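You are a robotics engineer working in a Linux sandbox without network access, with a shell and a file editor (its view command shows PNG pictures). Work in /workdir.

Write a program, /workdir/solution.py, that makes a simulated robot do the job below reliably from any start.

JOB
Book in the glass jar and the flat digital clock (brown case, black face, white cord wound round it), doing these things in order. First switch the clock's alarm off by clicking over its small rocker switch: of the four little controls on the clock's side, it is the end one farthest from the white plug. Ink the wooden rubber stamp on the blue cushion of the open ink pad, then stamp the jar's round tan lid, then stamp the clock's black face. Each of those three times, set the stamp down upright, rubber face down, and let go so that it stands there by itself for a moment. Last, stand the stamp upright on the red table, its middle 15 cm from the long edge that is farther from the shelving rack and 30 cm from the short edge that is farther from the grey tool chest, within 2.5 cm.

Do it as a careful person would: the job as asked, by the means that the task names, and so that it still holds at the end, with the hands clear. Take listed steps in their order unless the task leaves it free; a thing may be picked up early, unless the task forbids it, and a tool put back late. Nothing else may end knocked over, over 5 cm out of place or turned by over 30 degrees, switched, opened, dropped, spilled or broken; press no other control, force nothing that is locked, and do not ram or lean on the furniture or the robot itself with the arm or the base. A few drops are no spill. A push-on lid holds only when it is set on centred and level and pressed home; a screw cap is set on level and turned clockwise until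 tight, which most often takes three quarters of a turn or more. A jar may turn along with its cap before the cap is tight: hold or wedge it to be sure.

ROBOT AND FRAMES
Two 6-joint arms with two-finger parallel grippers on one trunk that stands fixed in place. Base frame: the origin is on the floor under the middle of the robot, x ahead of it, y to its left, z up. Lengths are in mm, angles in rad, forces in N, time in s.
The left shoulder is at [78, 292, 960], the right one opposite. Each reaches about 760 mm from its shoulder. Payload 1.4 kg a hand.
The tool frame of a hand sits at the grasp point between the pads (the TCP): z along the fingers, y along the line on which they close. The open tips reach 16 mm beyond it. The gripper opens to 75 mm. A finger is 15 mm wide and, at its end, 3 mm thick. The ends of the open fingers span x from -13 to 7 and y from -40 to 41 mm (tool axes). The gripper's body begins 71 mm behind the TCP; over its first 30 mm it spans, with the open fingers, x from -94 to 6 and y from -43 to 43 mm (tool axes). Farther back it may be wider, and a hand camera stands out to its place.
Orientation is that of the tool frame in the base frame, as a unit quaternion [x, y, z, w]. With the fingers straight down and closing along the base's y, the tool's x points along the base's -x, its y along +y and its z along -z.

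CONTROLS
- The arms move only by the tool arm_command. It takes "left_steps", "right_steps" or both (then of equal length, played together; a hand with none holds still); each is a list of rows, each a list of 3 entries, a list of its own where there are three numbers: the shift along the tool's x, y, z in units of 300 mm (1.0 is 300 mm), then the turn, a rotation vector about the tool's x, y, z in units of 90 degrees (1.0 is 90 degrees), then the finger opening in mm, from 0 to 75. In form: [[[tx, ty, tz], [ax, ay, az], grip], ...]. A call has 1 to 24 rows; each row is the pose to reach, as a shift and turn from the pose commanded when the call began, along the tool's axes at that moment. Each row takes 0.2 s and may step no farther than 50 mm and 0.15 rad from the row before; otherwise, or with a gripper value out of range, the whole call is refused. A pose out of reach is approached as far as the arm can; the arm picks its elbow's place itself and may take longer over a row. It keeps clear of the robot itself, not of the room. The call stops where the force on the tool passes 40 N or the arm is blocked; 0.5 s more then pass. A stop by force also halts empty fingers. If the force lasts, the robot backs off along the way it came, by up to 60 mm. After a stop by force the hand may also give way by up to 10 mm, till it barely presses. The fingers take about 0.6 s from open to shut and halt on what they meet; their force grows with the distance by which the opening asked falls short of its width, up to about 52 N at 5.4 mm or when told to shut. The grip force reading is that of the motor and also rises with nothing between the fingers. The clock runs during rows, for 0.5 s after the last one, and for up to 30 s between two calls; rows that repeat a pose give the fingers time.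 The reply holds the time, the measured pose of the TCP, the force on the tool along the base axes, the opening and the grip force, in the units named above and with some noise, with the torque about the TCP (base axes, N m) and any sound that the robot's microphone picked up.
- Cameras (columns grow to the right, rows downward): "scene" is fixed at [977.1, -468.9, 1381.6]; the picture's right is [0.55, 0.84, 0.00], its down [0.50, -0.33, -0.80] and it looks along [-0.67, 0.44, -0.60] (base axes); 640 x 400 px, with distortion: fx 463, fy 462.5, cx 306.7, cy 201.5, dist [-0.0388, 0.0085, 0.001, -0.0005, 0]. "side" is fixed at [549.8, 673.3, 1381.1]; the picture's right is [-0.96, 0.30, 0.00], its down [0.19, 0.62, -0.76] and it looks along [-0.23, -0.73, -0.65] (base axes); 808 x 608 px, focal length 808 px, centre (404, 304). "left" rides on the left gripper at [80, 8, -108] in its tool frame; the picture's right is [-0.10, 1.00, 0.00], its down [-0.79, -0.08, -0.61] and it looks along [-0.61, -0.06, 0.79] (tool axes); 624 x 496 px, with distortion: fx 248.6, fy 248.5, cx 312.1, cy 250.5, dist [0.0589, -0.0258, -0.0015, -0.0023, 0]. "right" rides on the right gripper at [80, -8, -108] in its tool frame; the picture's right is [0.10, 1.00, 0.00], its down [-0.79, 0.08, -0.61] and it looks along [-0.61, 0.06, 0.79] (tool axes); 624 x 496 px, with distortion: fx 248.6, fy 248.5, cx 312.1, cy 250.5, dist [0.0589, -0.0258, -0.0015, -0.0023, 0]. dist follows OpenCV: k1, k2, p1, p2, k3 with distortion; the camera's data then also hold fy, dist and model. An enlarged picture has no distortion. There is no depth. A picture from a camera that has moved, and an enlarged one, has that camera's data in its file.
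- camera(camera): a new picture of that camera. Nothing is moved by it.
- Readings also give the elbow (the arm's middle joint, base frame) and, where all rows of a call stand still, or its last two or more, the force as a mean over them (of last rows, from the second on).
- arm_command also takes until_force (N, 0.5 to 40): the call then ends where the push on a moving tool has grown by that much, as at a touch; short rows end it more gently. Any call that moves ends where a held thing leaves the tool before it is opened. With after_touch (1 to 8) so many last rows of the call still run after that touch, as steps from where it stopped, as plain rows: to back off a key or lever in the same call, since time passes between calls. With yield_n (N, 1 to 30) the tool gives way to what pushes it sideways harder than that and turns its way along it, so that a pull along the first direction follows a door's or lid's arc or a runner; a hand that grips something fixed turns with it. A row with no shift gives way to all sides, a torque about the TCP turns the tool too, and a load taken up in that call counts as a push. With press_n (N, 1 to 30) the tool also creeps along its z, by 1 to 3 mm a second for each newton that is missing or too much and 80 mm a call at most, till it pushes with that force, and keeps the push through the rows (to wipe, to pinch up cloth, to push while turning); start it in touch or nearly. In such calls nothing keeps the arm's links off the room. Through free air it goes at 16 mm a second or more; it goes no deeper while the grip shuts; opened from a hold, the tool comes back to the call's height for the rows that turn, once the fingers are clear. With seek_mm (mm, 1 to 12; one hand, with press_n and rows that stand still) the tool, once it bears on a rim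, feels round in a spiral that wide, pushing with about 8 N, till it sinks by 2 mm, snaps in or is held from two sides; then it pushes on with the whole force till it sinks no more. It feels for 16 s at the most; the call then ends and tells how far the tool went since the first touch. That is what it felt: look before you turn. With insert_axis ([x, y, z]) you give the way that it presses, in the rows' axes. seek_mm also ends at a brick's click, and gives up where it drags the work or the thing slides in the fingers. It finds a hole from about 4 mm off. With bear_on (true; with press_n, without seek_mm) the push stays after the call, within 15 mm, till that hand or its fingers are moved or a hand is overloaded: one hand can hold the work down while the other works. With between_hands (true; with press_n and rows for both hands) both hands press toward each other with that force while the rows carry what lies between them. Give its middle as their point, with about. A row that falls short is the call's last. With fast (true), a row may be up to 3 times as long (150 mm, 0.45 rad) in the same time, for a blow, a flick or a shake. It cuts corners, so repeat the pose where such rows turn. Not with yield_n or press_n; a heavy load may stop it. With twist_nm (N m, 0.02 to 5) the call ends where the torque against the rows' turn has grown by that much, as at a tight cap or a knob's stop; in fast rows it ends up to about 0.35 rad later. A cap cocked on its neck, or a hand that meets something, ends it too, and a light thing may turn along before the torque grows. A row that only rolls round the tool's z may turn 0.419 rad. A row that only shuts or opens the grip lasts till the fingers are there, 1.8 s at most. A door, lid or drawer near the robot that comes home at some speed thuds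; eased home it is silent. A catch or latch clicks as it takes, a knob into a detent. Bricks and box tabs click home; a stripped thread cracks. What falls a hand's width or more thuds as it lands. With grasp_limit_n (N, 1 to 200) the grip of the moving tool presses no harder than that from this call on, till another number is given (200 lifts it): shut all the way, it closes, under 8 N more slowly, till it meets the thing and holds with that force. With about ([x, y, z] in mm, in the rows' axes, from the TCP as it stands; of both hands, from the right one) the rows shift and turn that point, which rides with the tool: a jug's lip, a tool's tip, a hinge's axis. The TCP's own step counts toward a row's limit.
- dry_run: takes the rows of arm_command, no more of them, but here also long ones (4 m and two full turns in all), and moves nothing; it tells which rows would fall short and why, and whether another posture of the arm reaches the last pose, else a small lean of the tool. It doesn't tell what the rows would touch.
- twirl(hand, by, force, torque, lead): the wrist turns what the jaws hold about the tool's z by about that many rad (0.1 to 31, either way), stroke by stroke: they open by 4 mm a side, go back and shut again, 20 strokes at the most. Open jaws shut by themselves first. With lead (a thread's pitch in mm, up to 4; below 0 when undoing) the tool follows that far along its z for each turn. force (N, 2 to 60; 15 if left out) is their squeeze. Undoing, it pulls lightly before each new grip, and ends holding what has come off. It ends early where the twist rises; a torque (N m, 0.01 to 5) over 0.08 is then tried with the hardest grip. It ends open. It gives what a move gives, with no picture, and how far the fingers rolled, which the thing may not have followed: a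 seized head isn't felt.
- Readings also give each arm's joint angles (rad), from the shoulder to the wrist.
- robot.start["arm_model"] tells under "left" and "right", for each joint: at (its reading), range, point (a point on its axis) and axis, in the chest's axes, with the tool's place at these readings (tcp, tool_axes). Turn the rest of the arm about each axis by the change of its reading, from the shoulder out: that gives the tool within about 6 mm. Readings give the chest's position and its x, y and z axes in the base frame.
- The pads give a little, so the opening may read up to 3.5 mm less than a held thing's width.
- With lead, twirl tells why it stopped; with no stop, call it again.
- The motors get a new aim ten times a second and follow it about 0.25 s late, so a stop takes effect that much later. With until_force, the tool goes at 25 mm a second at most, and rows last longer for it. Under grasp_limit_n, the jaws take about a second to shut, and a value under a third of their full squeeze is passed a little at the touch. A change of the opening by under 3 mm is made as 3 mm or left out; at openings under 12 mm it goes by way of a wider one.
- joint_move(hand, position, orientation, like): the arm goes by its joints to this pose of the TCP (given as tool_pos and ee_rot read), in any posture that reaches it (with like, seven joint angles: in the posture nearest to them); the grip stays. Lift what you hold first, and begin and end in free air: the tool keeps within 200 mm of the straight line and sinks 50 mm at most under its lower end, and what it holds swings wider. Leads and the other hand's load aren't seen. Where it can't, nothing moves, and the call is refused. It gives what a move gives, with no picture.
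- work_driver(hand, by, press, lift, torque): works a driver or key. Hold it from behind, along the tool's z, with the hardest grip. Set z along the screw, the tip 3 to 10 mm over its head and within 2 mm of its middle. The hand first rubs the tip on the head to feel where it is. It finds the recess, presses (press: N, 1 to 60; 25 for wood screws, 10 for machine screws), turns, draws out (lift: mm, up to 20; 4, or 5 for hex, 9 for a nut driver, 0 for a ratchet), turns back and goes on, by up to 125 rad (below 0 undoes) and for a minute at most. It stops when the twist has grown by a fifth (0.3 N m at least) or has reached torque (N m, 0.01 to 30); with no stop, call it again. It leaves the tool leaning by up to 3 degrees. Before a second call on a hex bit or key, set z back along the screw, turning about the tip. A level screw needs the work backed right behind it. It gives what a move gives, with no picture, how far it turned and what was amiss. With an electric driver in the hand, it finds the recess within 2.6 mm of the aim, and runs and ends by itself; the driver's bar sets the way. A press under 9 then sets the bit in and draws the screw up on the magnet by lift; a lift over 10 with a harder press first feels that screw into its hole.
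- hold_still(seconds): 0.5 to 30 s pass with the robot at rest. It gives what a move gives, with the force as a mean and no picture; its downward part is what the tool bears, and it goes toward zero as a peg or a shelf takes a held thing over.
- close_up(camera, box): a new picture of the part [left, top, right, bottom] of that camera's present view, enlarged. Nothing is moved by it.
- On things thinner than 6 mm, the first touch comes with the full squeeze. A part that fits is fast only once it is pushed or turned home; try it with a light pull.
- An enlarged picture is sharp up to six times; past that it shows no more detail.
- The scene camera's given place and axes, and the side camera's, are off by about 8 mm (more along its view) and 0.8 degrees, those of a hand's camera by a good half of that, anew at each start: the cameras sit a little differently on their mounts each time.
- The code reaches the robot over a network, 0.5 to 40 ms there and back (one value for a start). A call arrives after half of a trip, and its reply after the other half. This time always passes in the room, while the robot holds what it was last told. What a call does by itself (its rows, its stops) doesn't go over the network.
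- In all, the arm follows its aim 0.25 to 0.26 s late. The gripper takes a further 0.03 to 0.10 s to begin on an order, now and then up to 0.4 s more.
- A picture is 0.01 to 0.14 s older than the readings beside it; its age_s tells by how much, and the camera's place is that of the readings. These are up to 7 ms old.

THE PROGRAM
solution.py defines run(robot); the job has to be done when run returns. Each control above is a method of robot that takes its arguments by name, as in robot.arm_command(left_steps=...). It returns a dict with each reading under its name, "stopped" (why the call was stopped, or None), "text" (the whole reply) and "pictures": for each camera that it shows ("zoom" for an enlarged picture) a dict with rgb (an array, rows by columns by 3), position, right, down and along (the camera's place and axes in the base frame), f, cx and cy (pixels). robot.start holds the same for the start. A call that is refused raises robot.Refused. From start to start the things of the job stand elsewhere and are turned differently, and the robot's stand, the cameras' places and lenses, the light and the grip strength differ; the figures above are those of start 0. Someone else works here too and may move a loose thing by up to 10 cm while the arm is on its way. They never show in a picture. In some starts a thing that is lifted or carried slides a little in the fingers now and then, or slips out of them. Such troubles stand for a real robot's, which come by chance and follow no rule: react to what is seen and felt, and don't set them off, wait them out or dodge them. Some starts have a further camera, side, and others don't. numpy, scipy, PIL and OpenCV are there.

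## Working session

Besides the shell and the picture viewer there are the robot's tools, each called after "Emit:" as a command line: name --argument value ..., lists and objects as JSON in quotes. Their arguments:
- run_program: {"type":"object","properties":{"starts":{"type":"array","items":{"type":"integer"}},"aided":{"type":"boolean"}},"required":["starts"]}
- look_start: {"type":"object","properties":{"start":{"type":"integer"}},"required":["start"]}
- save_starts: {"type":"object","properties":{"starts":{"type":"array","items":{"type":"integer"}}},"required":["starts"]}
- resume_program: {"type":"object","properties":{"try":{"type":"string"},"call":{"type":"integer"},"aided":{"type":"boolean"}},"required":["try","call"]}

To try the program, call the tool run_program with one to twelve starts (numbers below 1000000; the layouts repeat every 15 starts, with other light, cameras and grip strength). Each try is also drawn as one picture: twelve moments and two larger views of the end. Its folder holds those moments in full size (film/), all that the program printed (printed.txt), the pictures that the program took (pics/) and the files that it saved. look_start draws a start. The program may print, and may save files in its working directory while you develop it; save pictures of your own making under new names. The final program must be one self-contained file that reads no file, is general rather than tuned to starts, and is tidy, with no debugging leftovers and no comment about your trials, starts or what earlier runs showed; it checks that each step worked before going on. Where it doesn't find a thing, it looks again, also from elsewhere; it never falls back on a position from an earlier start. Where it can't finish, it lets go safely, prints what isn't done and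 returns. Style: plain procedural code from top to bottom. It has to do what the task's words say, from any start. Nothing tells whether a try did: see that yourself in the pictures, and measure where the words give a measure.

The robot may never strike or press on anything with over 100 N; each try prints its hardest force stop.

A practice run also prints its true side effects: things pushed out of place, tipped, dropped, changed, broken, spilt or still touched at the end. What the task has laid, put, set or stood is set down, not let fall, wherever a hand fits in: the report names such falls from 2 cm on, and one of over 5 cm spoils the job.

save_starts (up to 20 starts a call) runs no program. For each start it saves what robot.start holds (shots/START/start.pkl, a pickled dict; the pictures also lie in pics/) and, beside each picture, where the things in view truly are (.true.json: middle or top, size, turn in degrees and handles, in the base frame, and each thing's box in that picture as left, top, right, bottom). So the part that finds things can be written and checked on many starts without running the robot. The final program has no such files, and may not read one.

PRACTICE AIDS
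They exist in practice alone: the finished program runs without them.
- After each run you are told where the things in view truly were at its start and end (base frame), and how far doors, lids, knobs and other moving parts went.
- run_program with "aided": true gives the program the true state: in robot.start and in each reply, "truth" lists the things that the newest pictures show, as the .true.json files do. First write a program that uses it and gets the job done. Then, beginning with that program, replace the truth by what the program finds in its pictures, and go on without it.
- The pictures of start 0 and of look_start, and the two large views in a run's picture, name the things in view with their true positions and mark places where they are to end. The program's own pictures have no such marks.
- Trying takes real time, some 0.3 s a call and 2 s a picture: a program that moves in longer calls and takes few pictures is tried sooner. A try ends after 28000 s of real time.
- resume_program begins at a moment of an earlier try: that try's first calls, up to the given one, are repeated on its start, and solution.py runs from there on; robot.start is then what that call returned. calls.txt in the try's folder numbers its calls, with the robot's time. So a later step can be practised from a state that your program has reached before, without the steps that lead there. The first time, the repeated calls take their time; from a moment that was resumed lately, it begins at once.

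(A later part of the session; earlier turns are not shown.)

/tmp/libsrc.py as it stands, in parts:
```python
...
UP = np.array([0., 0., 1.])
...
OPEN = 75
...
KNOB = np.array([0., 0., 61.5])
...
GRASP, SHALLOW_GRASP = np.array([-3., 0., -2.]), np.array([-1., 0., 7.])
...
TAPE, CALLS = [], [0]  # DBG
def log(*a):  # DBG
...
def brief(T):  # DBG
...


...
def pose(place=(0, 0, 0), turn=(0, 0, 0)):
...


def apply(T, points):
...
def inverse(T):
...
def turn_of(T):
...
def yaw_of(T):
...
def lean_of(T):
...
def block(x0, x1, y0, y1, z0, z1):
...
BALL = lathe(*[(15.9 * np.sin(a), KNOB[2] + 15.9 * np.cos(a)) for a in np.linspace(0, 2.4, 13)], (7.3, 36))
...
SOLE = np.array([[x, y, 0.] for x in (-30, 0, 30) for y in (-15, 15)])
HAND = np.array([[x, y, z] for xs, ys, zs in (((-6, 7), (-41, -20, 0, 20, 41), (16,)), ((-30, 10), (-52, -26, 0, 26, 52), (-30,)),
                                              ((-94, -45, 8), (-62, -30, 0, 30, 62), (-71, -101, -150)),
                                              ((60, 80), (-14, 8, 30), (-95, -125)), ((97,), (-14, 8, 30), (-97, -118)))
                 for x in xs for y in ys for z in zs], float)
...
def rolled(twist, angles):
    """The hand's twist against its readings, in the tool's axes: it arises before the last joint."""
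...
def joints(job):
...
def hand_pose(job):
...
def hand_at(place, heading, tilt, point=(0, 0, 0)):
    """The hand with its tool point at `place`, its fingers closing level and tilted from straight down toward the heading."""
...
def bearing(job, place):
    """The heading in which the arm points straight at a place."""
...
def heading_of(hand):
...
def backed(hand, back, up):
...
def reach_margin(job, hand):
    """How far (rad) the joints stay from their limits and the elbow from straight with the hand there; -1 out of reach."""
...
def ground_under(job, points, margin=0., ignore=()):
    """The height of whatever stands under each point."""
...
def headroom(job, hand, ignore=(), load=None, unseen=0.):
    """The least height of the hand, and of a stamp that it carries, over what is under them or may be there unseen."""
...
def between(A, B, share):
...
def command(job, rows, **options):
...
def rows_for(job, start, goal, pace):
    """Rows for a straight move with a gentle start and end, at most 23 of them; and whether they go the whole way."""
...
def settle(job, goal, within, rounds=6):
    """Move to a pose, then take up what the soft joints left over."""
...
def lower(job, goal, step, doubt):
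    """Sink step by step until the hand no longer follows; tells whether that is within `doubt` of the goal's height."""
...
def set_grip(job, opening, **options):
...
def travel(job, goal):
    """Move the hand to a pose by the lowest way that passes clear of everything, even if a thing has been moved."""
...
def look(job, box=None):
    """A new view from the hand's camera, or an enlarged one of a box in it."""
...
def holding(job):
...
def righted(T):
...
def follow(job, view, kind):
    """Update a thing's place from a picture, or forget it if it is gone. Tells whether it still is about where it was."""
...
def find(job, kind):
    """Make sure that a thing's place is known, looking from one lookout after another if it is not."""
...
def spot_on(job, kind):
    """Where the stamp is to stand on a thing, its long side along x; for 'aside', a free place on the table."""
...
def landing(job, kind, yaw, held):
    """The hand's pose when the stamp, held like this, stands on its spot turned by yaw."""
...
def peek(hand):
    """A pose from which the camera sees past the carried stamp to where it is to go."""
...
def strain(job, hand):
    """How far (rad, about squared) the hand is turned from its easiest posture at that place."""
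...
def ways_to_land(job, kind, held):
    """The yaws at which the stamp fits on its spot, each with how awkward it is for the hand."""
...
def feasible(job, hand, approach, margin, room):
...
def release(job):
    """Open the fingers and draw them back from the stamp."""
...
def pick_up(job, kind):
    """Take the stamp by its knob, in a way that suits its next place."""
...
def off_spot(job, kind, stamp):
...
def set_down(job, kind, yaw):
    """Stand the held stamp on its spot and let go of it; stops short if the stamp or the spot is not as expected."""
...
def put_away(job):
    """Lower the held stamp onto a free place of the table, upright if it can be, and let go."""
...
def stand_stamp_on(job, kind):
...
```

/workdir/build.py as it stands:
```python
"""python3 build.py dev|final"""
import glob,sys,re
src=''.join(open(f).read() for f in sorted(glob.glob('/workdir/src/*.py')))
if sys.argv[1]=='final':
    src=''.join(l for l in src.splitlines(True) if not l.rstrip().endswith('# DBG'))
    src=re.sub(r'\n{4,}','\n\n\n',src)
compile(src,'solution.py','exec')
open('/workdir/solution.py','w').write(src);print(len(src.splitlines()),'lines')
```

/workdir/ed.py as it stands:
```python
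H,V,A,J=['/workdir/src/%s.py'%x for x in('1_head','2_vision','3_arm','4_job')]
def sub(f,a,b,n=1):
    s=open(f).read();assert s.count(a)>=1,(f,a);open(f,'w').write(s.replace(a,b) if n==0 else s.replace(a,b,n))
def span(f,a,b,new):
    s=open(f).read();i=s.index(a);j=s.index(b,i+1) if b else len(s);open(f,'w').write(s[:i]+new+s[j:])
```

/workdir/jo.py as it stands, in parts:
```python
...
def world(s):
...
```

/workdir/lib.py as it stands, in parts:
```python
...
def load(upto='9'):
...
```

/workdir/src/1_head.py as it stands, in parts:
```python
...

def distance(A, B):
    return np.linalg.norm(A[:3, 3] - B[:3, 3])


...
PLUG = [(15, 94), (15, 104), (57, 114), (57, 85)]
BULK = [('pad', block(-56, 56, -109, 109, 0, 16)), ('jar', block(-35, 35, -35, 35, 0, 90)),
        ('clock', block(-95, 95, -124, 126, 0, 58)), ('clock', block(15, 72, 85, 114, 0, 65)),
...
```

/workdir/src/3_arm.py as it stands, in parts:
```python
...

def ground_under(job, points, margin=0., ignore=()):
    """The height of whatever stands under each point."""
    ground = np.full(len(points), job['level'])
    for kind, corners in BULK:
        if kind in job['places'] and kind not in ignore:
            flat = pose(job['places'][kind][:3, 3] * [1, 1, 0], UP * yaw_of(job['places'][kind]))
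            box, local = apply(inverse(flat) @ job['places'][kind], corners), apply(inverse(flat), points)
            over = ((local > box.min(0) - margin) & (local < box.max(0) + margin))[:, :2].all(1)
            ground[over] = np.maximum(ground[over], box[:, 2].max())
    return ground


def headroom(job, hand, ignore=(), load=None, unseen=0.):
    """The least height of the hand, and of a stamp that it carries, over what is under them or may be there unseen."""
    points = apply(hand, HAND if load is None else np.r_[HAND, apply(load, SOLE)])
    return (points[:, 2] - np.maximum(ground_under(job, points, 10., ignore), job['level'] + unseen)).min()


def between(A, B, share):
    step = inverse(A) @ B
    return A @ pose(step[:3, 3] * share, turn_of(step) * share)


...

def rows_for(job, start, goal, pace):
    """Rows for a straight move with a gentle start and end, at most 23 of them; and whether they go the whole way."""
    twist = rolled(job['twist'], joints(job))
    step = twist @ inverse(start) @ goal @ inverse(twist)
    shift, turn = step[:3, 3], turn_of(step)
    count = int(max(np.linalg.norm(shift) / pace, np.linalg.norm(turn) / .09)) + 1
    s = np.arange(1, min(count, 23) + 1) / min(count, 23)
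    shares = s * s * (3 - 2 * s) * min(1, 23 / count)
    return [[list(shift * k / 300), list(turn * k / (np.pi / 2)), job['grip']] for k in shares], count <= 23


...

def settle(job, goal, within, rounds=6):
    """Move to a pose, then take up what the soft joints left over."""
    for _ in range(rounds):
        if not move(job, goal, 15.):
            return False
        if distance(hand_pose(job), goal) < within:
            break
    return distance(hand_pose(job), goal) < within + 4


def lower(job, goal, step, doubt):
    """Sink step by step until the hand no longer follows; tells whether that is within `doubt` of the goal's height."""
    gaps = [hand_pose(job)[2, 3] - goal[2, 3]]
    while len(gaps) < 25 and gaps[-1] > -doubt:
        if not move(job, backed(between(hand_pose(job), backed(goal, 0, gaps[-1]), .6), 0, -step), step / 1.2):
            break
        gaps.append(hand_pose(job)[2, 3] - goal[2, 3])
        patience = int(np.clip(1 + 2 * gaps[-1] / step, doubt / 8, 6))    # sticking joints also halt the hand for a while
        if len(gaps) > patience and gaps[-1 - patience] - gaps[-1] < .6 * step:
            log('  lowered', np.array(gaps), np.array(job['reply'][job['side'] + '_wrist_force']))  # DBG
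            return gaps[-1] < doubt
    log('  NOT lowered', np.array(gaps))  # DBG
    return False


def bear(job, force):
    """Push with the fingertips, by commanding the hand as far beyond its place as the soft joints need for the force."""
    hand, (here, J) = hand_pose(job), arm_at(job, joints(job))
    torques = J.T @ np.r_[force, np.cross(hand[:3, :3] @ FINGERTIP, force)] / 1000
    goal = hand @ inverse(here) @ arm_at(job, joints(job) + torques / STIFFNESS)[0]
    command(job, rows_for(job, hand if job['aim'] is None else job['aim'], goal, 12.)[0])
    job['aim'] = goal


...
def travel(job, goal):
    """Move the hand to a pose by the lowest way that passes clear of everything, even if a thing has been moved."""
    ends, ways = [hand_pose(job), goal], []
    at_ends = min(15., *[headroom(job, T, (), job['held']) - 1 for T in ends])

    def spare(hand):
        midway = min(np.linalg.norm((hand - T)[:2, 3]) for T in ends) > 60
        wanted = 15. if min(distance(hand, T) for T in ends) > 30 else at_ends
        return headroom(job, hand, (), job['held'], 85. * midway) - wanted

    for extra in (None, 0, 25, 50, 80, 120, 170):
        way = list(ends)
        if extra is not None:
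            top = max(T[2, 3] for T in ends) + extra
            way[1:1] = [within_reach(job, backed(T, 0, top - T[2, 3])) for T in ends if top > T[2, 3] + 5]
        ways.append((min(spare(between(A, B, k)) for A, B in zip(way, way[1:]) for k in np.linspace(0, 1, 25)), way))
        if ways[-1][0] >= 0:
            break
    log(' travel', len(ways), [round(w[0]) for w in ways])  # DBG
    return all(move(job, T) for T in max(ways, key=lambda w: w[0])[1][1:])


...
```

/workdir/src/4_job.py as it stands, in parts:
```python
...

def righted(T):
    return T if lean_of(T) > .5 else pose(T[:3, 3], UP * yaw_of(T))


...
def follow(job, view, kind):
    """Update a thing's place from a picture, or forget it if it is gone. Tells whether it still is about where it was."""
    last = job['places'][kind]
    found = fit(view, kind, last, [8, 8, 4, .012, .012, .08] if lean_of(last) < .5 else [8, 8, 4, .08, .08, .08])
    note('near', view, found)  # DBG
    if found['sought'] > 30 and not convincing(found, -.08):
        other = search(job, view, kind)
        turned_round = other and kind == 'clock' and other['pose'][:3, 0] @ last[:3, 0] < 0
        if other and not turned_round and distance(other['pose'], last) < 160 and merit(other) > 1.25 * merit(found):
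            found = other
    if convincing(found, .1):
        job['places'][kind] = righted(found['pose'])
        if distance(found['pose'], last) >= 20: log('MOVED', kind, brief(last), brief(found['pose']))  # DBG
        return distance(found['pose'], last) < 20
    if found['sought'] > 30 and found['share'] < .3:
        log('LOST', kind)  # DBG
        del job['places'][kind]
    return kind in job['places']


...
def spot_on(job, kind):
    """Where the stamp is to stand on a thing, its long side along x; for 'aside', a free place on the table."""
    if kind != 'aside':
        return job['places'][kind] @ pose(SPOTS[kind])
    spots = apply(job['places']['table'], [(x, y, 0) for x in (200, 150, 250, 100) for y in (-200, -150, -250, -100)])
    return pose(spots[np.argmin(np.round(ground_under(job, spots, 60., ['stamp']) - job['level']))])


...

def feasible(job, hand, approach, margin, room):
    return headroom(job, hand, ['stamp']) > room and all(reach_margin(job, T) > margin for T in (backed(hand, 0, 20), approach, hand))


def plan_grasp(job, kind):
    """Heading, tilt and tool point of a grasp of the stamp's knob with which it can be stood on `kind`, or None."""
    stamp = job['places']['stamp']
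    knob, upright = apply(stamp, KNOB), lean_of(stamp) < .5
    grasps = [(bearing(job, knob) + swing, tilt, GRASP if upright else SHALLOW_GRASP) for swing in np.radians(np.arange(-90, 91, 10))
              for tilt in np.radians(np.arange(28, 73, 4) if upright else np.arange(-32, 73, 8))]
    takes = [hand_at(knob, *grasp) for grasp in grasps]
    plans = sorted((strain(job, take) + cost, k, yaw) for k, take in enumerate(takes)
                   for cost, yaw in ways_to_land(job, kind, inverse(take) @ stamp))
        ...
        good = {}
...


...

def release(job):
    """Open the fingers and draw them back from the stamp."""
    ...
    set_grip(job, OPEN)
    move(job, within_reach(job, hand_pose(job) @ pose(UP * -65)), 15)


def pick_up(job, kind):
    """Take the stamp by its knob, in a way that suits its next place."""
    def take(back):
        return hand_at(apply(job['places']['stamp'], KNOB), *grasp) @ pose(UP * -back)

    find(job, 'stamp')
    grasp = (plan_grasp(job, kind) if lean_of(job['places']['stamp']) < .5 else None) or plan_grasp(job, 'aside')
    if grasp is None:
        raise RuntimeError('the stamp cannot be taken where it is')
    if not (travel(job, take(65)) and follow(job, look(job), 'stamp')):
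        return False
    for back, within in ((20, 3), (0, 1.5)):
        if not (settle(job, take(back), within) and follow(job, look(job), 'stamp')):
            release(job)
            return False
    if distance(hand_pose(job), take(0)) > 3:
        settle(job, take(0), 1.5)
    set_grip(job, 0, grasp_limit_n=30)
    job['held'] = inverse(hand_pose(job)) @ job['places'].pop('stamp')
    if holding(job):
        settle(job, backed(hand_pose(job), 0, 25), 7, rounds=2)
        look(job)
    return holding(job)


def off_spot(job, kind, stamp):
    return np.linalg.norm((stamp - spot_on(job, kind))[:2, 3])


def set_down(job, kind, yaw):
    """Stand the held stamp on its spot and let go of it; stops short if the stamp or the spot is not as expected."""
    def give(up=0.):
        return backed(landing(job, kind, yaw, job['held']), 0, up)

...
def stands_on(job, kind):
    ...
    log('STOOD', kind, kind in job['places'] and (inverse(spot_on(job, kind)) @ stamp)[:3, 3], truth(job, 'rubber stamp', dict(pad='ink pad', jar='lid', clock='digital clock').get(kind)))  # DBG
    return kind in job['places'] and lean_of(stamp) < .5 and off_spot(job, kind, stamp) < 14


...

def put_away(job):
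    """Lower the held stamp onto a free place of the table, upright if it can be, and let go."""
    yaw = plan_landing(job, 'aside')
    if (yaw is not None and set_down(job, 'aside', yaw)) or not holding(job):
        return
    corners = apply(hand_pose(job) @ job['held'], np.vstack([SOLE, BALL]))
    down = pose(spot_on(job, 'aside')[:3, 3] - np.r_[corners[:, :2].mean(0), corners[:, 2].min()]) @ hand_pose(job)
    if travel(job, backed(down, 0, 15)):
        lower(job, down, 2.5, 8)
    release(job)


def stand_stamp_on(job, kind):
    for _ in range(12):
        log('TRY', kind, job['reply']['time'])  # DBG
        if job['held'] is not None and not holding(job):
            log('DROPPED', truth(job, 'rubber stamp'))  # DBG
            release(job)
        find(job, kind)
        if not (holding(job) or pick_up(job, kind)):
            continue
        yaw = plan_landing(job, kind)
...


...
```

```bash
cd /workdir && cat > e3.py <<'E'
from ed import *
span(A,"def rows_for(job","def settle(job",'''def rows_for(job, start, goal):
    """Rows for a straight move, gentle enough not to set the soft arm swinging; and whether they go the whole way."""
    twist = rolled(job['twist'], joints(job))
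    step = twist @ inverse(start) @ goal @ inverse(twist)
    shift, turn = step[:3, 3], turn_of(step)
    length, angle = np.linalg.norm(shift), np.linalg.norm(turn)
    count = int(max(2.8 * max(length, 150 * angle) ** (1 / 3) - 1, length / 18, angle / .07)) + 1
    s = np.arange(1, min(count, 24) + 1) / min(count, 24)
    shares = s ** 3 * (10 - 15 * s + 6 * s * s) * min(1, 24 / count)
    return [[list(shift * k / 300), list(turn * k / (np.pi / 2)), job['grip']] for k in shares], count <= 24


def move(job, goal):
    """Move the hand straight to a pose. Returns False if the move was stopped or does not get there."""
    for _ in range(4):
        rows, whole = rows_for(job, hand_pose(job), goal)
        command(job, rows)
        log('  move%s %d' % (job['side'][0], len(rows)), brief(goal @ pose(turn=(0, np.pi, 0))), 'err', hand_pose(job)[:3, 3] - goal[:3, 3], np.degrees(turn_of(hand_pose(job) @ inverse(goal))), 'F', np.array(job['reply'][job['side'] + '_wrist_force']), 'w', job['reply'][job['side'] + '_grip_width'], 'el', joints(job)[3], 't', job['reply']['time'], '#', CALLS[0])  # DBG
        if whole or job['reply']['stopped']:
            break
    return whole and not job['reply']['stopped']


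''')
sub(A,"move(job, goal, 15.)","move(job, goal)")
sub(A,", 0, -step), step / 1.2):",", 0, -step)):")
sub(A,"job['aim'], goal, 12.)[0])","job['aim'], goal)[0])")
sub(J,"pose(UP * -65)), 15)","pose(UP * -65)))")
sub(A,'''def ground_under(job, points, margin=0., ignore=()):
    """The height of whatever stands under each point."""
    ground = np.full(len(points), job['level'])''','''def ground_under(job, points, margin, ignore, floor=0.):
    """The height of whatever stands under each point, or else that of a floor so far over the table."""
    ground = np.full(len(points), job['level'] + floor)''')
span(A,"def headroom(job","def between(",'''def headroom(job, hand, ignore=(), floor=0.):
    """The least height of the hand, and of a stamp that it carries, over what is under them."""
    points = apply(hand, HAND if job['held'] is None or 'stamp' in ignore else np.r_[HAND, apply(job['held'], SOLE)])
    return (points[:, 2] - ground_under(job, points, 10., ignore, floor)).min()


''')
sub(A,"headroom(job, T, (), job['held']) - 1","headroom(job, T) - 1")
sub(A,"headroom(job, hand, (), job['held'], 85. * midway)","headroom(job, hand, floor=85. * midway)")
span(J,"def feasible(job","def release(job",'''def feasible(job, hand, approach, margin, room, floor=0.):
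    return (headroom(job, hand, ['stamp'], floor) > room
            and all(reach_margin(job, T) > margin for T in (backed(hand, 0, 20), approach, hand)))


def grasps_of(job, stamp):
    """Poses of the hand, in the stamp's frame, in which the fingers close level on the knob and miss the stem."""
    knob, axis = apply(stamp, KNOB), stamp[:3, 2]
    if upright(stamp):
        takes = [hand_at(knob, bearing(job, knob) + swing, tilt, GRASP)
                 for swing in np.radians(np.arange(-90, 91, 10)) for tilt in np.radians(np.arange(28, 73, 4))]
    else:
        takes = [hand_at(knob, np.arctan2(axis[1], axis[0]) + swing, tilt, SHALLOW_GRASP)
                 for swing in np.radians([0, 180]) for tilt in np.radians(np.arange(-40, 41, 5))]
    return takes


def plan_grasp(job, kind):
    """A pose of the hand on the stamp's knob with which the stamp can be stood on `kind` (if that is given), or None."""
    stamp = job['places']['stamp']
    takes, floor = grasps_of(job, stamp), 0. if upright(stamp) else -25.
    plans = sorted((strain(job, take) + cost, k, yaw) for k, take in enumerate(takes)
                   for cost, yaw in (ways_to_land(job, kind, inverse(take) @ stamp) if kind else [(0, 0)]))
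    for margin, room in ((.5, 15), (.3, 15), (.1, 8), (.05, 0)):
        good = {}
        for _, k, yaw in plans:
            if k not in good:
                good[k] = feasible(job, takes[k], takes[k] @ pose(UP * -65), margin, room, floor)
            give = landing(job, kind, yaw, inverse(takes[k]) @ stamp) if good[k] and kind else None
            if good[k] and (give is None or feasible(job, give, peek(give), margin, room)):
                log('PLAN', kind, np.degrees([heading_of(takes[k]) - bearing(job, takes[k][:3, 3]), np.pi - lean_of(takes[k]), yaw] + ([heading_of(give) - bearing(job, give[:3, 3]), np.pi - lean_of(give)] if kind else [])), margin)  # DBG
                return takes[k]


def plan_landing(job, kind):
    """The yaw at which the stamp, as it now sits in the fingers, can be stood on `kind`, or None."""
    for margin, room in ((.25, 12), (.03, 2)):
        for _, yaw in ways_to_land(job, kind, job['held']):
            give = landing(job, kind, yaw, job['held'])
            if feasible(job, give, backed(give, 20, 25), margin, room):
                return yaw


''')
sub(J,"""    return takes


def plan_grasp""","""    return takes


def plan_grasp""")
span(J,"def grasps_of(job","def plan_grasp(job",'''def grasps_of(job, stamp):
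    """Poses of the hand in which the fingers close level on the knob and miss the stem."""
    knob = apply(stamp, KNOB)
    if upright(stamp):
        return [hand_at(knob, bearing(job, knob) + swing, tilt, GRASP)
                for swing in np.radians(np.arange(-90, 91, 10)) for tilt in np.radians(np.arange(28, 73, 4))]
    return [hand_at(knob, np.arctan2(stamp[1, 2], stamp[0, 2]) + swing, tilt, SHALLOW_GRASP)
            for swing in (0, np.pi) for tilt in np.radians(np.arange(-40, 41, 5))]


''')
span(J,"def pick_up(job","def off_spot(",'''def pick_up(job, kind):
    """Take the stamp by its knob, in a way that suits its next place; failing that, only to put it down better."""
    def take(back):
        knob = apply(job['places']['stamp'], KNOB)
        return pose(knob - planned_knob) @ grasp @ pose(UP * -back)

    find(job, 'stamp')
    planned_knob = apply(job['places']['stamp'], KNOB)
    for purpose in ([kind] if upright(job['places']['stamp']) else []) + ['aside', None]:
        grasp = plan_grasp(job, purpose)
        if grasp is not None:
            break
    else:
        raise RuntimeError('the stamp cannot be taken where it is')
    if not (travel(job, take(65)) and follow(job, look(job), 'stamp')):
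        return False
    for back, within in ((20, 3), (0, 1.5)):
        if not (settle(job, take(back), within) and follow(job, look(job), 'stamp')):
            release(job)
            return False
    if distance(hand_pose(job), take(0)) > 3:
        settle(job, take(0), 1.5)
    set_grip(job, 0, grasp_limit_n=30)
    job['held'] = inverse(hand_pose(job)) @ job['places'].pop('stamp')
    if holding(job):
        settle(job, backed(hand_pose(job), 0, 25), 7, rounds=2)
        look(job)
    if holding(job) and purpose != kind:
        put_away(job)
    return holding(job)


''')
span(J,"def put_away(job","def stand_stamp_on(",'''def put_away(job):
    """Put the held stamp on a free place of the table: upright if it can be, or else lying so that it is easy to right."""
    yaw = plan_landing(job, 'aside')
    if (yaw is not None and set_down(job, 'aside', yaw)) or not holding(job):
        return
    ways = []
    for turn in np.radians(np.arange(0, 360, 15)):
        hand = pose(turn=UP * turn) @ hand_pose(job)
        corners = apply(hand @ job['held'], np.vstack([SOLE, BALL]))
        hand = pose(spot_on(job, 'aside')[:3, 3] - np.r_[corners[:, :2].mean(0), corners[:, 2].min()]) @ hand
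        knob_way = (hand @ job['held'])[:3, 2]
        ways.append((reach_margin(job, hand) > .15, np.cos(np.arctan2(knob_way[1], knob_way[0]) - bearing(job, hand[:3, 3])), hand))
    down = max(ways, key=lambda way: way[:2])[2]
    log('LAID', [(w[0], round(w[1], 1)) for w in ways if w[0]][::3])  # DBG
    if travel(job, backed(down, 0, 25)):
        lower(job, down, 3, 16)
    job['places']['stamp'] = righted(hand_pose(job) @ job['held'])
    release(job)


''')
sub(J,'''def righted(T):
    return T if lean_of(T) > .5 else pose(T[:3, 3], UP * yaw_of(T))''','''def righted(T):
    return pose(T[:3, 3], UP * yaw_of(T)) if upright(T) else T''')
sub(H,'''def distance(A, B):''','''def upright(T):
    return lean_of(T) < .5


def distance(A, B):''')
sub(J,"if lean_of(last) < .5 else","if upright(last) else")
sub(J,"and lean_of(stamp) < .5 and","and upright(stamp) and")
E
python3 e3.py && python3 build.py dev && cat > offl.py <<'E'
import lib,pickle,numpy as np,time,sys
from jo import world
L=lib.load('4');L.log=lambda *a:print('',*[np.int32(np.round(x)) if isinstance(x,np.ndarray) else x for x in a[1:]],end='')
for s in range(15):
    st=pickle.load(open(f'shots/{s}/start.pkl','rb'))
    job=dict(model=st['arm_model']['left'],chest=L.pose(st['chest position']),twist=np.eye(4),level=760.,places=world(s),held=None);t=time.time()
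    print(s,end='')
    for kind in ('pad','jar','clock','table'):
        g=L.plan_grasp(job,kind);S=job['places'].pop('stamp');job['held']=L.inverse(g)@S
        yaw=L.plan_landing(job,kind);job['places']['stamp']=L.spot_on(job,kind)@L.pose(turn=L.UP*yaw);job['held']=None
    print(' t %.1f'%(time.time()-t))
E
python3 offl.py | sed 's/  */ /g'
cat > offl2.py <<'E'
import lib,pickle,numpy as np,time,sys
from jo import world
L=lib.load('4');L.log=lambda *a:None
rng=np.random.default_rng(1);res=[]
for i in range(150):
    s=i%15;st=pickle.load(open(f'shots/{s}/start.pkl','rb'))
    job=dict(model=st['arm_model']['left'],chest=L.pose(st['chest position']),twist=np.eye(4),level=760.,places=world(s),held=None)
    while 1:
        p=L.apply(job['places']['table'],[rng.uniform(30,400),rng.uniform(-370,-30),0]);yaw=rng.uniform(0,6.28)
        S=L.pose(p+L.UP*15,L.UP*yaw)@L.pose(turn=(np.pi/2,0,0))@L.pose(L.UP*-33)
        if L.ground_under(job,L.apply(S,np.r_[L.SOLE,L.BALL]),0,['stamp']).max()<761:break
    job['places']['stamp']=S;t=time.time()
    r='direct' if L.plan_grasp(job,'aside') is not None else 'two' if L.plan_grasp(job,None) is not None else 'none'
    k=L.apply(S,L.KNOB);d=(np.degrees(np.arctan2(S[1,2],S[0,2])-L.bearing(job,k))+180)%360-180
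    res.append(r)
    if r!='direct': print(r,s,'dir %.0f r %.0f jar %.0f clock %.0f padclear %d t%.1f'%(d,np.hypot(k[0]-60,k[1]-300),np.linalg.norm((k-job['places']['jar'][:3,3])[:2]),L.apply(L.inverse(job['places']['clock']),k)[1]-122,min([m for m in range(0,100,5) if L.ground_under(job,k[None],m,['stamp','jar','clock'])[0]>761]+[99]),time.time()-t))
print({r:res.count(r) for r in set(res)})
E
python3 offl2.py
```

```text
1106 lines
0 pad [ 20 36 0 -15 36] 0.5 jar [-20 36 12 20 36] 0.5 clock [-10 44 0 7 44] 0.5 table [ 0 44 36 -1 44] 0.5 t 1.3
1 pad [-20 40 180 20 40] 0.5 jar [10 40 36 -1 40] 0.5 clock [ 0 44 0 -7 44] 0.5 table [ 0 44 36 -1 44] 0.5 t 1.2
2 pad [ 40 40 180 -39 40] 0.5 jar [ 20 36 240 -28 36] 0.5 clock [ 20 44 180 -11 44] 0.5 table [ 0 44 216 -1 44] 0.5 t 1.2
3 pad [-10 40 0 2 40] 0.5 jar [ 0 44 24 5 44] 0.5 clock [ 0 56 0 3 56] 0.5 table [ 0 56 36 2 56] 0.5 t 1.6
4 pad [-10 32 180 1 32] 0.5 jar [-10 36 24 -3 36] 0.5 clock [ 0 40 0 8 40] 0.5 table [ 0 40 36 -5 40] 0.5 t 1.3
5 pad [ 20 40 180 -21 40] 0.5 jar [-20 40 0 15 40] 0.5 clock [-20 44 0 9 44] 0.5 table [ 0 44 36 -1 44] 0.5 t 1.2
6 pad [ 30 40 180 -40 40] 0.5 jar [ 30 40 240 -27 40] 0.5 clock [ 20 44 180 -11 44] 0.5 table [ 0 44 216 -1 44] 0.5 t 1.2
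7 pad [-40 40 180 49 40] 0.5 jar [ 20 44 48 -26 44] 0.5 clock [10 44 0 -9 44] 0.5 table [ 0 44 36 -1 44] 0.5 t 1.2
8 pad [-20 40 180 13 40] 0.5 jar [ 0 40 36 -5 40] 0.5 clock [ 0 40 0 -4 40] 0.5 table [ 0 40 36 -5 40] 0.5 t 1.2
9 pad [-30 36 180 28 36] 0.5 jar [20 36 36 -8 36] 0.5 clock [ 0 40 0 -4 40] 0.5 table [ 0 40 36 -5 40] 0.5 t 1.2
10 pad [ 40 40 0 -43 40] 0.5 jar [ 20 40 240 -25 40] 0.5 clock [ 20 44 180 -11 44] 0.5 table [ 0 44 216 -1 44] 0.5 t 1.2
11 pad [-10 32 0 17 32] 0.5 jar [ 0 32 36 2 32] 0.5 clock [ 0 40 0 -4 40] 0.5 table [ 0 40 36 -5 40] 0.5 t 1.2
12 pad [10 40 0 -5 40] 0.5 jar [-10 40 12 10 40] 0.5 clock [-10 44 0 7 44] 0.5 table [ 0 44 36 -1 44] 0.5 t 1.2
13 pad [10 40 0 -7 40] 0.5 jar [-10 40 12 11 40] 0.5 clock [-10 44 0 7 44] 0.5 table [ 0 44 36 -1 44] 0.5 t 1.2
14 pad [ 30 40 0 -34 40] 0.5 jar [-30 40 0 28 40] 0.5 clock [-20 44 0 9 44] 0.5 table [ 0 44 36 -1 44] 0.5 t 1.3
none 0 dir 66 r 646 jar 131 clock 91 padclear 99 t1.5
two 1 dir 35 r 396 jar 168 clock 232 padclear 99 t0.9
none 2 dir 76 r 601 jar 87 clock 27 padclear 99 t0.4
none 3 dir -66 r 519 jar 169 clock 123 padclear 20 t0.1
none 5 dir 151 r 605 jar 77 clock 44 padclear 99 t0.1
none 6 dir -113 r 504 jar 82 clock 177 padclear 99 t0.1
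two 7 dir 175 r 327 jar 275 clock 282 padclear 95 t1.6
two 9 dir 6 r 439 jar 154 clock 245 padclear 65 t1.3
none 10 dir 93 r 650 jar 140 clock 45 padclear 99 t2.4
two 12 dir 141 r 441 jar 215 clock 305 padclear 99 t1.4
none 13 dir -134 r 633 jar 95 clock 7 padclear 99 t0.7
two 14 dir 67 r 503 jar 121 clock 208 padclear 99 t1.0
two 0 dir -156 r 507 jar 116 clock 202 padclear 99 t1.4
two 1 dir 3 r 478 jar 116 clock 135 padclear 55 t0.7
none 2 dir 8 r 692 jar 153 clock 40 padclear 99 t1.5
none 3 dir 62 r 692 jar 86 clock 19 padclear 99 t0.1
two 5 dir 171 r 416 jar 194 clock 285 padclear 99 t1.3
two 6 dir 62 r 496 jar 90 clock 127 padclear 75 t0.6
two 7 dir -174 r 539 jar 180 clock 254 padclear 99 t1.7
none 8 dir -110 r 434 jar 75 clock 172 padclear 99 t0.1
none 9 dir -22 r 555 jar 101 clock 21 padclear 99 t1.3
two 10 dir 23 r 609 jar 134 clock 99 padclear 99 t1.2
none 11 dir -176 r 594 jar 72 clock 41 padclear 99 t1.0
two 13 dir -77 r 484 jar 160 clock 100 padclear 60 t0.5
two 14 dir -155 r 265 jar 305 clock 331 padclear 99 t1.4
two 0 dir -60 r 482 jar 128 clock 125 padclear 55 t0.6
two 1 dir 16 r 382 jar 199 clock 291 padclear 99 t1.3
none 2 dir 30 r 731 jar 170 clock -30 padclear 99 t1.8
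none 3 dir -134 r 678 jar 97 clock 69 padclear 99 t1.5
two 4 dir 134 r 366 jar 185 clock 279 padclear 99 t1.2
none 6 dir 99 r 514 jar 64 clock 120 padclear 99 t0.1
two 7 dir 134 r 389 jar 204 clock 274 padclear 99 t1.8
two 9 dir -8 r 418 jar 190 clock 122 padclear 80 t0.9
two 10 dir 148 r 456 jar 203 clock 274 padclear 99 t1.6
two 11 dir -90 r 426 jar 183 clock 273 padclear 99 t1.2
none 12 dir -152 r 562 jar 173 clock 31 padclear 75 t0.1
none 13 dir -61 r 473 jar 67 clock 159 padclear 99 t0.1
none 14 dir -32 r 647 jar 180 clock -44 padclear 99 t0.1
two 0 dir 103 r 469 jar 148 clock 132 padclear 55 t0.9
none 1 dir -72 r 627 jar 72 clock 61 padclear 99 t0.1
none 2 dir -41 r 699 jar 137 clock -31 padclear 99 t1.8
two 3 dir 29 r 588 jar 188 clock 225 padclear 99 t1.3
none 4 dir -55 r 566 jar 68 clock 92 padclear 99 t0.1
two 5 dir -49 r 605 jar 113 clock 159 padclear 99 t1.0
none 6 dir -66 r 492 jar 72 clock 162 padclear 99 t0.1
two 8 dir -23 r 425 jar 88 clock 184 padclear 99 t0.8
two 9 dir 27 r 391 jar 199 clock 294 padclear 65 t1.2
none 10 dir -10 r 668 jar 131 clock -29 padclear 99 t1.5
none 12 dir 133 r 491 jar 75 clock 148 padclear 99 t0.1
none 13 dir -141 r 546 jar 93 clock 139 padclear 99 t1.8
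none 0 dir 167 r 580 jar 136 clock 24 padclear 99 t0.1
none 1 dir -133 r 410 jar 194 clock 184 padclear 20 t0.1
none 3 dir -141 r 665 jar 65 clock 31 padclear 99 t0.2
none 4 dir 143 r 581 jar 66 clock 66 padclear 99 t0.1
two 5 dir 112 r 533 jar 155 clock 78 padclear 75 t0.6
none 6 dir 118 r 485 jar 78 clock 164 padclear 99 t0.1
two 7 dir 25 r 404 jar 194 clock 225 padclear 50 t0.3
two 8 dir 21 r 529 jar 123 clock 139 padclear 99 t0.9
none 9 dir 70 r 409 jar 162 clock 142 padclear 45 t0.1
none 10 dir -133 r 637 jar 99 clock 2 padclear 99 t0.7
two 11 dir 135 r 399 jar 227 clock 319 padclear 99 t1.4
none 12 dir 134 r 475 jar 160 clock 121 padclear 35 t0.1
none 13 dir -70 r 588 jar 146 clock 3 padclear 99 t0.4
two 14 dir 38 r 461 jar 164 clock 256 padclear 99 t1.5
two 0 dir -100 r 507 jar 160 clock 235 padclear 99 t1.0
two 1 dir 60 r 457 jar 108 clock 195 padclear 99 t0.5
none 2 dir 20 r 646 jar 143 clock 101 padclear 99 t1.6
none 3 dir -72 r 574 jar 124 clock 78 padclear 65 t0.7
none 4 dir -55 r 501 jar 245 clock 29 padclear 90 t0.1
two 5 dir -74 r 483 jar 150 clock 246 padclear 99 t0.8
none 6 dir 127 r 471 jar 141 clock 133 padclear 20 t0.1
two 7 dir 144 r 403 jar 195 clock 277 padclear 99 t1.6
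two 8 dir -12 r 354 jar 152 clock 246 padclear 99 t0.8
two 9 dir -7 r 453 jar 208 clock 82 padclear 99 t0.9
two 10 dir -12 r 484 jar 183 clock 244 padclear 99 t1.4
two 12 dir -179 r 385 jar 226 clock 323 padclear 85 t1.4
two 13 dir -150 r 414 jar 140 clock 235 padclear 99 t1.5
two 14 dir -129 r 458 jar 190 clock 279 padclear 99 t2.1
none 1 dir 10 r 621 jar 104 clock 101 padclear 99 t1.5
two 2 dir -128 r 487 jar 264 clock 90 padclear 99 t0.9
two 3 dir -42 r 548 jar 178 clock 244 padclear 99 t1.1
two 4 dir 57 r 482 jar 138 clock 215 padclear 99 t0.9
two 5 dir -172 r 514 jar 127 clock 111 padclear 60 t1.1
two 6 dir 52 r 531 jar 173 clock 231 padclear 99 t1.4
none 7 dir 37 r 466 jar 125 clock 202 padclear 50 t0.1
two 8 dir -32 r 399 jar 101 clock 195 padclear 99 t0.8
none 9 dir -144 r 653 jar 133 clock 0 padclear 99 t1.5
two 10 dir 162 r 424 jar 227 clock 307 padclear 99 t1.6
none 12 dir -2 r 576 jar 67 clock 124 padclear 99 t0.1
none 13 dir 123 r 571 jar 65 clock 44 padclear 99 t0.2
two 0 dir 61 r 466 jar 107 clock 159 padclear 55 t0.7
two 1 dir 128 r 450 jar 231 clock 316 padclear 99 t1.3
two 2 dir -154 r 514 jar 162 clock 233 padclear 99 t1.4
none 3 dir -82 r 677 jar 77 clock 50 padclear 99 t0.1
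two 4 dir -6 r 454 jar 97 clock 119 padclear 55 t0.3
two 5 dir 70 r 521 jar 139 clock 97 padclear 65 t0.6
none 6 dir -23 r 684 jar 131 clock 25 padclear 99 t1.7
two 7 dir 167 r 587 jar 139 clock 33 padclear 25 t0.8
two 10 dir 16 r 646 jar 160 clock -47 padclear 99 t1.7
none 11 dir -6 r 623 jar 102 clock 5 padclear 99 t1.5
two 12 dir -137 r 434 jar 140 clock 184 padclear 50 t0.9
none 14 dir 137 r 525 jar 64 clock 104 padclear 20 t0.1
none 0 dir 123 r 574 jar 110 clock 39 padclear 99 t0.8
two 1 dir -99 r 449 jar 167 clock 262 padclear 99 t1.1
two 2 dir -24 r 572 jar 131 clock 33 padclear 99 t0.7
two 3 dir 10 r 458 jar 149 clock 228 padclear 99 t0.8
two 4 dir -21 r 501 jar 125 clock 194 padclear 99 t1.1
two 6 dir -73 r 526 jar 186 clock 62 padclear 90 t0.2
two 7 dir 146 r 471 jar 123 clock 210 padclear 60 t1.2
none 9 dir 173 r 531 jar 96 clock 151 padclear 99 t0.1
none 10 dir 172 r 500 jar 94 clock 99 padclear 35 t0.1
two 11 dir 2 r 512 jar 187 clock 235 padclear 99 t1.4
none 12 dir -127 r 644 jar 81 clock 28 padclear 99 t0.1
none 13 dir 59 r 544 jar 68 clock 64 padclear 99 t0.1
two 14 dir -68 r 508 jar 210 clock 274 padclear 99 t1.1
two 0 dir -137 r 499 jar 149 clock 99 padclear 90 t1.1
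two 2 dir -3 r 522 jar 131 clock 80 padclear 99 t1.2
none 4 dir -164 r 335 jar 189 clock 239 padclear 25 t0.1
two 6 dir 7 r 463 jar 164 clock 255 padclear 99 t1.4
two 7 dir -76 r 452 jar 170 clock 266 padclear 99 t1.1
two 9 dir -90 r 447 jar 177 clock 262 padclear 75 t1.0
two 10 dir -67 r 499 jar 272 clock 78 padclear 70 t1.0
two 11 dir 3 r 489 jar 126 clock 69 padclear 75 t1.1
two 12 dir 68 r 529 jar 213 clock 264 padclear 99 t1.2
none 13 dir -89 r 629 jar 95 clock 2 padclear 99 t0.6
none 14 dir -129 r 632 jar 96 clock 4 padclear 99 t0.1
{'direct': 24, 'none': 55, 'two': 71}
```

```bash
cd /workdir && cat > e4.py <<'E'
from ed import *
span(A,"def headroom(job","def between(",'''def headroom(job, hand, ignore=(), floor=0.):
    """The least height of the hand, and of a stamp that it carries, over what is under them."""
    points, half = HAND.copy(), max(job['grip'], 36) / 2 + 8 - HAND[:, 2] / 4
    points[:, 1] = np.clip(HAND[:, 1], -half, half)
    if job['held'] is not None and 'stamp' not in ignore:
        points = np.r_[points, apply(job['held'], SOLE)]
    return (apply(hand, points)[:, 2] - ground_under(job, apply(hand, points), 8., ignore, floor)).min()


''')
span(J,"def feasible(job","def release(job",'''def comfort(job, hand, approach, floor=0.):
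    """How freely the hand can be there and get there: from 0 (not at all) to 4."""
    room = headroom(job, hand, ['stamp'], floor)
    grade = np.searchsorted([0, 8, 15, 15], room)
    for T in (hand, backed(hand, 0, 20), approach):
        grade = grade and min(grade, np.searchsorted([.05, .12, .3, .5], reach_margin(job, T)))
    return grade


def grasps_of(job, stamp, askew):
    """Poses of the hand in which the fingers close level on the knob; on a lying stamp, across it or askew."""
    knob = apply(stamp, KNOB)
    if upright(stamp):
        return [hand_at(knob, bearing(job, knob) + swing, tilt, GRASP)
                for swing in np.radians(np.arange(-90, 91, 10)) for tilt in np.radians(np.arange(28, 73, 4))]
    return [hand_at(knob, np.arctan2(stamp[1, 2], stamp[0, 2]) + np.radians(end + side * askew), tilt, SHALLOW_GRASP)
            for end in (0, 180) for side in (1, -1) for tilt in np.radians(np.arange(-38, 47, 6))]


def plan_grasp(job, kind, askew):
    """The easiest grasp of the stamp with which it can be stood on `kind` (if that is given), or None."""
    stamp, best, least = job['places']['stamp'], None, 0
    floor = 0. if upright(stamp) else apply(stamp, np.r_[SOLE, BALL])[:, 2].min() - job['level'] - 12
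    takes, grades = grasps_of(job, stamp, askew), {}
    for _, k, yaw in sorted((strain(job, take) + cost, k, yaw) for k, take in enumerate(takes)
                            for cost, yaw in (ways_to_land(job, kind, inverse(take) @ stamp) if kind else [(0, 0)])):
        if k not in grades:
            grades[k] = comfort(job, takes[k], takes[k] @ pose(UP * -65), floor)
        grade = grades[k]
        if kind and grade > least:
            give = landing(job, kind, yaw, inverse(takes[k]) @ stamp)
            grade = min(grade, comfort(job, give, peek(give)))
        if grade > least:
            best, least = takes[k], grade
            chosen = np.degrees([heading_of(best) - bearing(job, best[:3, 3]), np.pi - lean_of(best), yaw] + ([heading_of(give) - bearing(job, give[:3, 3]), np.pi - lean_of(give)] if kind else []))  # DBG
        if least == 4:
            break
    if least: log('PLAN', kind, chosen, least, askew)  # DBG
    return best


def plan_landing(job, kind):
    """The yaw at which the stamp, as it now sits in the fingers, is best stood on `kind`, or None if it cannot be."""
    best, least = None, 0
    for _, yaw in ways_to_land(job, kind, job['held']):
        give = landing(job, kind, yaw, job['held'])
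        grade = min(3, comfort(job, give, backed(give, 20, 25)))
        if grade > least:
            best, least = yaw, grade
    return best


''')
sub(J,"""    for purpose in ([kind] if upright(job['places']['stamp']) else []) + ['aside', None]:
        grasp = plan_grasp(job, purpose)
""","""    purposes, job['grip'] = [(kind, 0), ('aside', 0)], OPEN
    if not upright(job['places']['stamp']):
        purposes, job['grip'] = [('aside', 0), ('aside', 15), (None, 0), (None, 20), (None, 40)], 52
    for purpose, askew in purposes:
        grasp = plan_grasp(job, purpose, askew)
""")
E
python3 e4.py && python3 build.py dev && sed -i "s/held=None)/held=None,grip=75)/; s/plan_grasp(job,kind)/plan_grasp(job,kind,0)/" offl.py && python3 offl.py | sed 's/  */ /g' | sed -n '1p;4p;8p' 
cat > offl2.py <<'E'
import lib,pickle,numpy as np,time,sys
from jo import world
L=lib.load('4');out=[];L.log=lambda *a:out.append(a)
def lying(p,yaw): return L.pose(p+L.UP*15,L.UP*yaw)@L.pose(turn=(0,np.pi/2,0))@L.pose(turn=(0,0,np.pi/2))@L.pose(L.UP*-33)
def mk(s):
    st=pickle.load(open(f'shots/{s}/start.pkl','rb'))
    return dict(model=st['arm_model']['left'],chest=L.pose(st['chest position']),twist=np.eye(4),level=760.,places=world(s),held=None,grip=52)
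if sys.argv[1]=='dir':
  for s in (0,3,4,5,8,12):
    job=mk(s);p=L.spot_on(job,'aside')[:3,3];o=''
    for d in range(-180,180,20):
        job['places']['stamp']=lying(p,L.bearing(job,p)+np.radians(d));out.clear();g=L.plan_grasp(job,'aside',0);o+=' %d:%s'%(d,out[0][3] if out else '-')
    print(s,'r%.0f'%np.hypot(p[0]-60,p[1]-300),o)
else:
  rng=np.random.default_rng(1);res=[]
  for i in range(90):
    job=mk(i%15);P=job['places'];way=[P['stamp'][:3,3]]+[L.spot_on(job,k)[:3,3] for k in('pad','jar','clock','table')]
    while 1:
        k=rng.integers(4);p=way[k]+(way[k+1]-way[k])*rng.uniform()+rng.normal(size=3)*35;p[2]=760
        S=lying(p,rng.uniform(0,6.28));q=L.apply(L.inverse(P['table']),p)
        if L.ground_under(job,L.apply(S,np.r_[L.SOLE,L.BALL]),0,['stamp']).max()<761 and q[0]>20 and q[1]<-20:break
    P['stamp']=S;t=time.time();r='none'
    for pu,a in [('aside', 0), ('aside', 15), (None, 0), (None, 20), (None, 40)]:
        if L.plan_grasp(job,pu,a) is not None: r='%s%d'%(pu,a);break
    k=L.apply(S,L.KNOB);d=(np.degrees(np.arctan2(S[1,2],S[0,2])-L.bearing(job,k))+180)%360-180
    res.append(r)
    if r=='none': print(r,i%15,'dir %.0f r %.0f jar %.0f clock %.0f padclear %d t%.1f'%(d,np.hypot(k[0]-60,k[1]-300),np.linalg.norm((k-job['places']['jar'][:3,3])[:2]),L.apply(L.inverse(job['places']['clock']),k)[1]-122,min([m for m in range(0,100,5) if L.ground_under(job,k[None],m,['stamp','jar','clock'])[0]>761]+[99]),time.time()-t))
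  print({r:res.count(r) for r in set(res)})
E
python3 offl2.py dir & python3 offl2.py rand > /tmp/o2; wait; tail -22 /tmp/o2
```

```text
1123 lines
0 pad [ 20 36 0 -15 36] 4 0 jar [-20 36 12 20 36] 4 0 clock [-10 44 0 7 44] 4 0 table [ 0 44 36 -1 44] 4 0 t 1.4
3 pad [-10 40 0 2 40] 4 0 jar [ 0 44 24 5 44] 4 0 clock [ 0 56 0 3 56] 4 0 table [ 0 56 36 2 56] 4 0 t 1.9
7 pad [-40 40 180 49 40] 4 0 jar [ 20 44 48 -26 44] 4 0 clock [10 44 0 -9 44] 4 0 table [ 0 44 36 -1 44] 4 0 t 1.4
0 r508  -180:- -160:- -140:- -120:2 -100:2 -80:- -60:- -40:- -20:- 0:- 20:- 40:- 60:- 80:- 100:- 120:2 140:- 160:-
3 r482  -180:- -160:- -140:- -120:2 -100:3 -80:- -60:- -40:- -20:- 0:- 20:- 40:- 60:- 80:- 100:3 120:2 140:- 160:-
4 r395  -180:- -160:- -140:- -120:3 -100:4 -80:2 -60:1 -40:- -20:- 0:- 20:- 40:- 60:- 80:2 100:4 120:3 140:- 160:-
5 r464  -180:- -160:- -140:- -120:2 -100:3 -80:- -60:- -40:- -20:- 0:- 20:- 40:- 60:- 80:- 100:3 120:2 140:- 160:-
8 r370  -180:- -160:- -140:- -120:3 -100:4 -80:3 -60:1 -40:- -20:- 0:- 20:- 40:- 60:- 80:3 100:4 120:3 140:- 160:-
12 r438  -180:- -160:- -140:- -120:2 -100:3 -80:1 -60:- -40:- -20:- 0:- 20:- 40:- 60:- 80:1 100:3 120:3 140:- 160:-
none 7 dir 21 r 553 jar 64 clock 158 padclear 90 t0.3
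none 5 dir -33 r 544 jar 70 clock 107 padclear 90 t0.3
none 9 dir -83 r 500 jar 273 clock 27 padclear 99 t0.4
none 12 dir 131 r 503 jar 66 clock 135 padclear 99 t0.3
none 14 dir -77 r 538 jar 116 clock 70 padclear 25 t0.3
none 1 dir -9 r 414 jar 185 clock 183 padclear 30 t0.4
none 7 dir 64 r 533 jar 68 clock 164 padclear 65 t0.3
none 14 dir -8 r 672 jar 196 clock -69 padclear 99 t1.4
none 5 dir 177 r 614 jar 81 clock 36 padclear 99 t0.7
none 7 dir 137 r 579 jar 74 clock 68 padclear 30 t0.5
none 0 dir -117 r 604 jar 154 clock -1 padclear 99 t1.6
none 4 dir 40 r 566 jar 74 clock 28 padclear 99 t0.6
none 5 dir -19 r 699 jar 210 clock -83 padclear 99 t0.8
none 9 dir -96 r 509 jar 214 clock 26 padclear 99 t0.3
none 14 dir -117 r 568 jar 182 clock 22 padclear 60 t0.3
none 3 dir -122 r 642 jar 162 clock 4 padclear 55 t0.5
none 7 dir -114 r 563 jar 207 clock 33 padclear 40 t0.3
none 13 dir 80 r 479 jar 60 clock 149 padclear 99 t0.3
none 14 dir -89 r 530 jar 58 clock 150 padclear 99 t0.3
{'None40': 8, 'none': 19, 'aside15': 17, 'aside0': 10, 'None20': 9, 'None0': 27}
```

```bash
cd /workdir && cat > e5.py <<'E'
from ed import *
sub(V if False else H,"('jar', block(-35, 35, -35, 35, 0, 90)),","*[('jar', block(-x, x, -y, y, 0, 90)) for x, y in ((35, 13), (26, 26), (13, 35))],")
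sub(A,"apply(hand, points), 8., ignore","apply(hand, points), 6., ignore")
sub(J,"""    spots = apply(job['places']['table'], [(x, y, 0) for x in (200, 150, 250, 100) for y in (-200, -150, -250, -100)])
    return pose(spots[np.argmin(np.round(ground_under(job, spots, 60., ['stamp']) - job['level']))])""","""    spots = apply(job['places']['table'], [(x, -y, 0) for x in range(90, 300, 20) for y in range(90, 300, 20)])
    crowded = sum(ground_under(job, spots, margin, ['stamp']) > job['level'] + 5 for margin in (45., 65., 85.))
    shoulder = apply(job['chest'], job['model']['point'][0])
    return pose(spots[np.argmin(100 * crowded + abs(np.linalg.norm((spots - shoulder)[:, :2], axis=1) - 390))])""")
sub(J,"""        knob_way = (hand @ job['held'])[:3, 2]
        ways.append((reach_margin(job, hand) > .15, np.cos(np.arctan2(knob_way[1], knob_way[0]) - bearing(job, hand[:3, 3])), hand))""","""        outward = (pose(turn=-UP * bearing(job, hand[:3, 3])) @ hand @ job['held'])[0, 2]
        ways.append((reach_margin(job, hand) > .1, -abs(outward + .25), hand))    # best across the arm, the knob a little inward""")
sub(J,"np.arange(0, 360, 15)):\n        hand","np.arange(0, 360, 10)):\n        hand")
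E
python3 e5.py && python3 build.py dev; python3 offl2.py dir | cut -c1-150 & python3 offl2.py rand > /tmp/o2; wait; tail -1 /tmp/o2
```

```text
1125 lines
0 r444  -180:- -160:- -140:- -120:2 -100:3 -80:- -60:- -40:- -20:- 0:- 20:- 40:- 60:- 80:1 100:3 120:3 140:- 160:-
3 r424  -180:- -160:- -140:- -120:3 -100:4 -80:2 -60:- -40:- -20:- 0:- 20:- 40:- 60:- 80:2 100:4 120:3 140:- 160:-
4 r394  -180:- -160:- -140:- -120:3 -100:4 -80:1 -60:- -40:- -20:- 0:- 20:- 40:- 60:1 80:2 100:4 120:3 140:- 160:-
5 r410  -180:- -160:- -140:- -120:3 -100:4 -80:2 -60:- -40:- -20:- 0:- 20:- 40:- 60:- 80:2 100:4 120:3 140:- 160:-
8 r388  -180:- -160:- -140:- -120:3 -100:4 -80:- -60:- -40:- -20:- 0:- 20:- 40:- 60:1 80:2 100:4 120:3 140:- 160:-
12 r417  -180:- -160:- -140:- -120:3 -100:4 -80:2 -60:- -40:- -20:- 0:- 20:- 40:- 60:- 80:2 100:4 120:3 140:- 160:-
{'None0': 27, 'None20': 7, 'None40': 13, 'none': 11, 'aside0': 10, 'aside15': 22}
```

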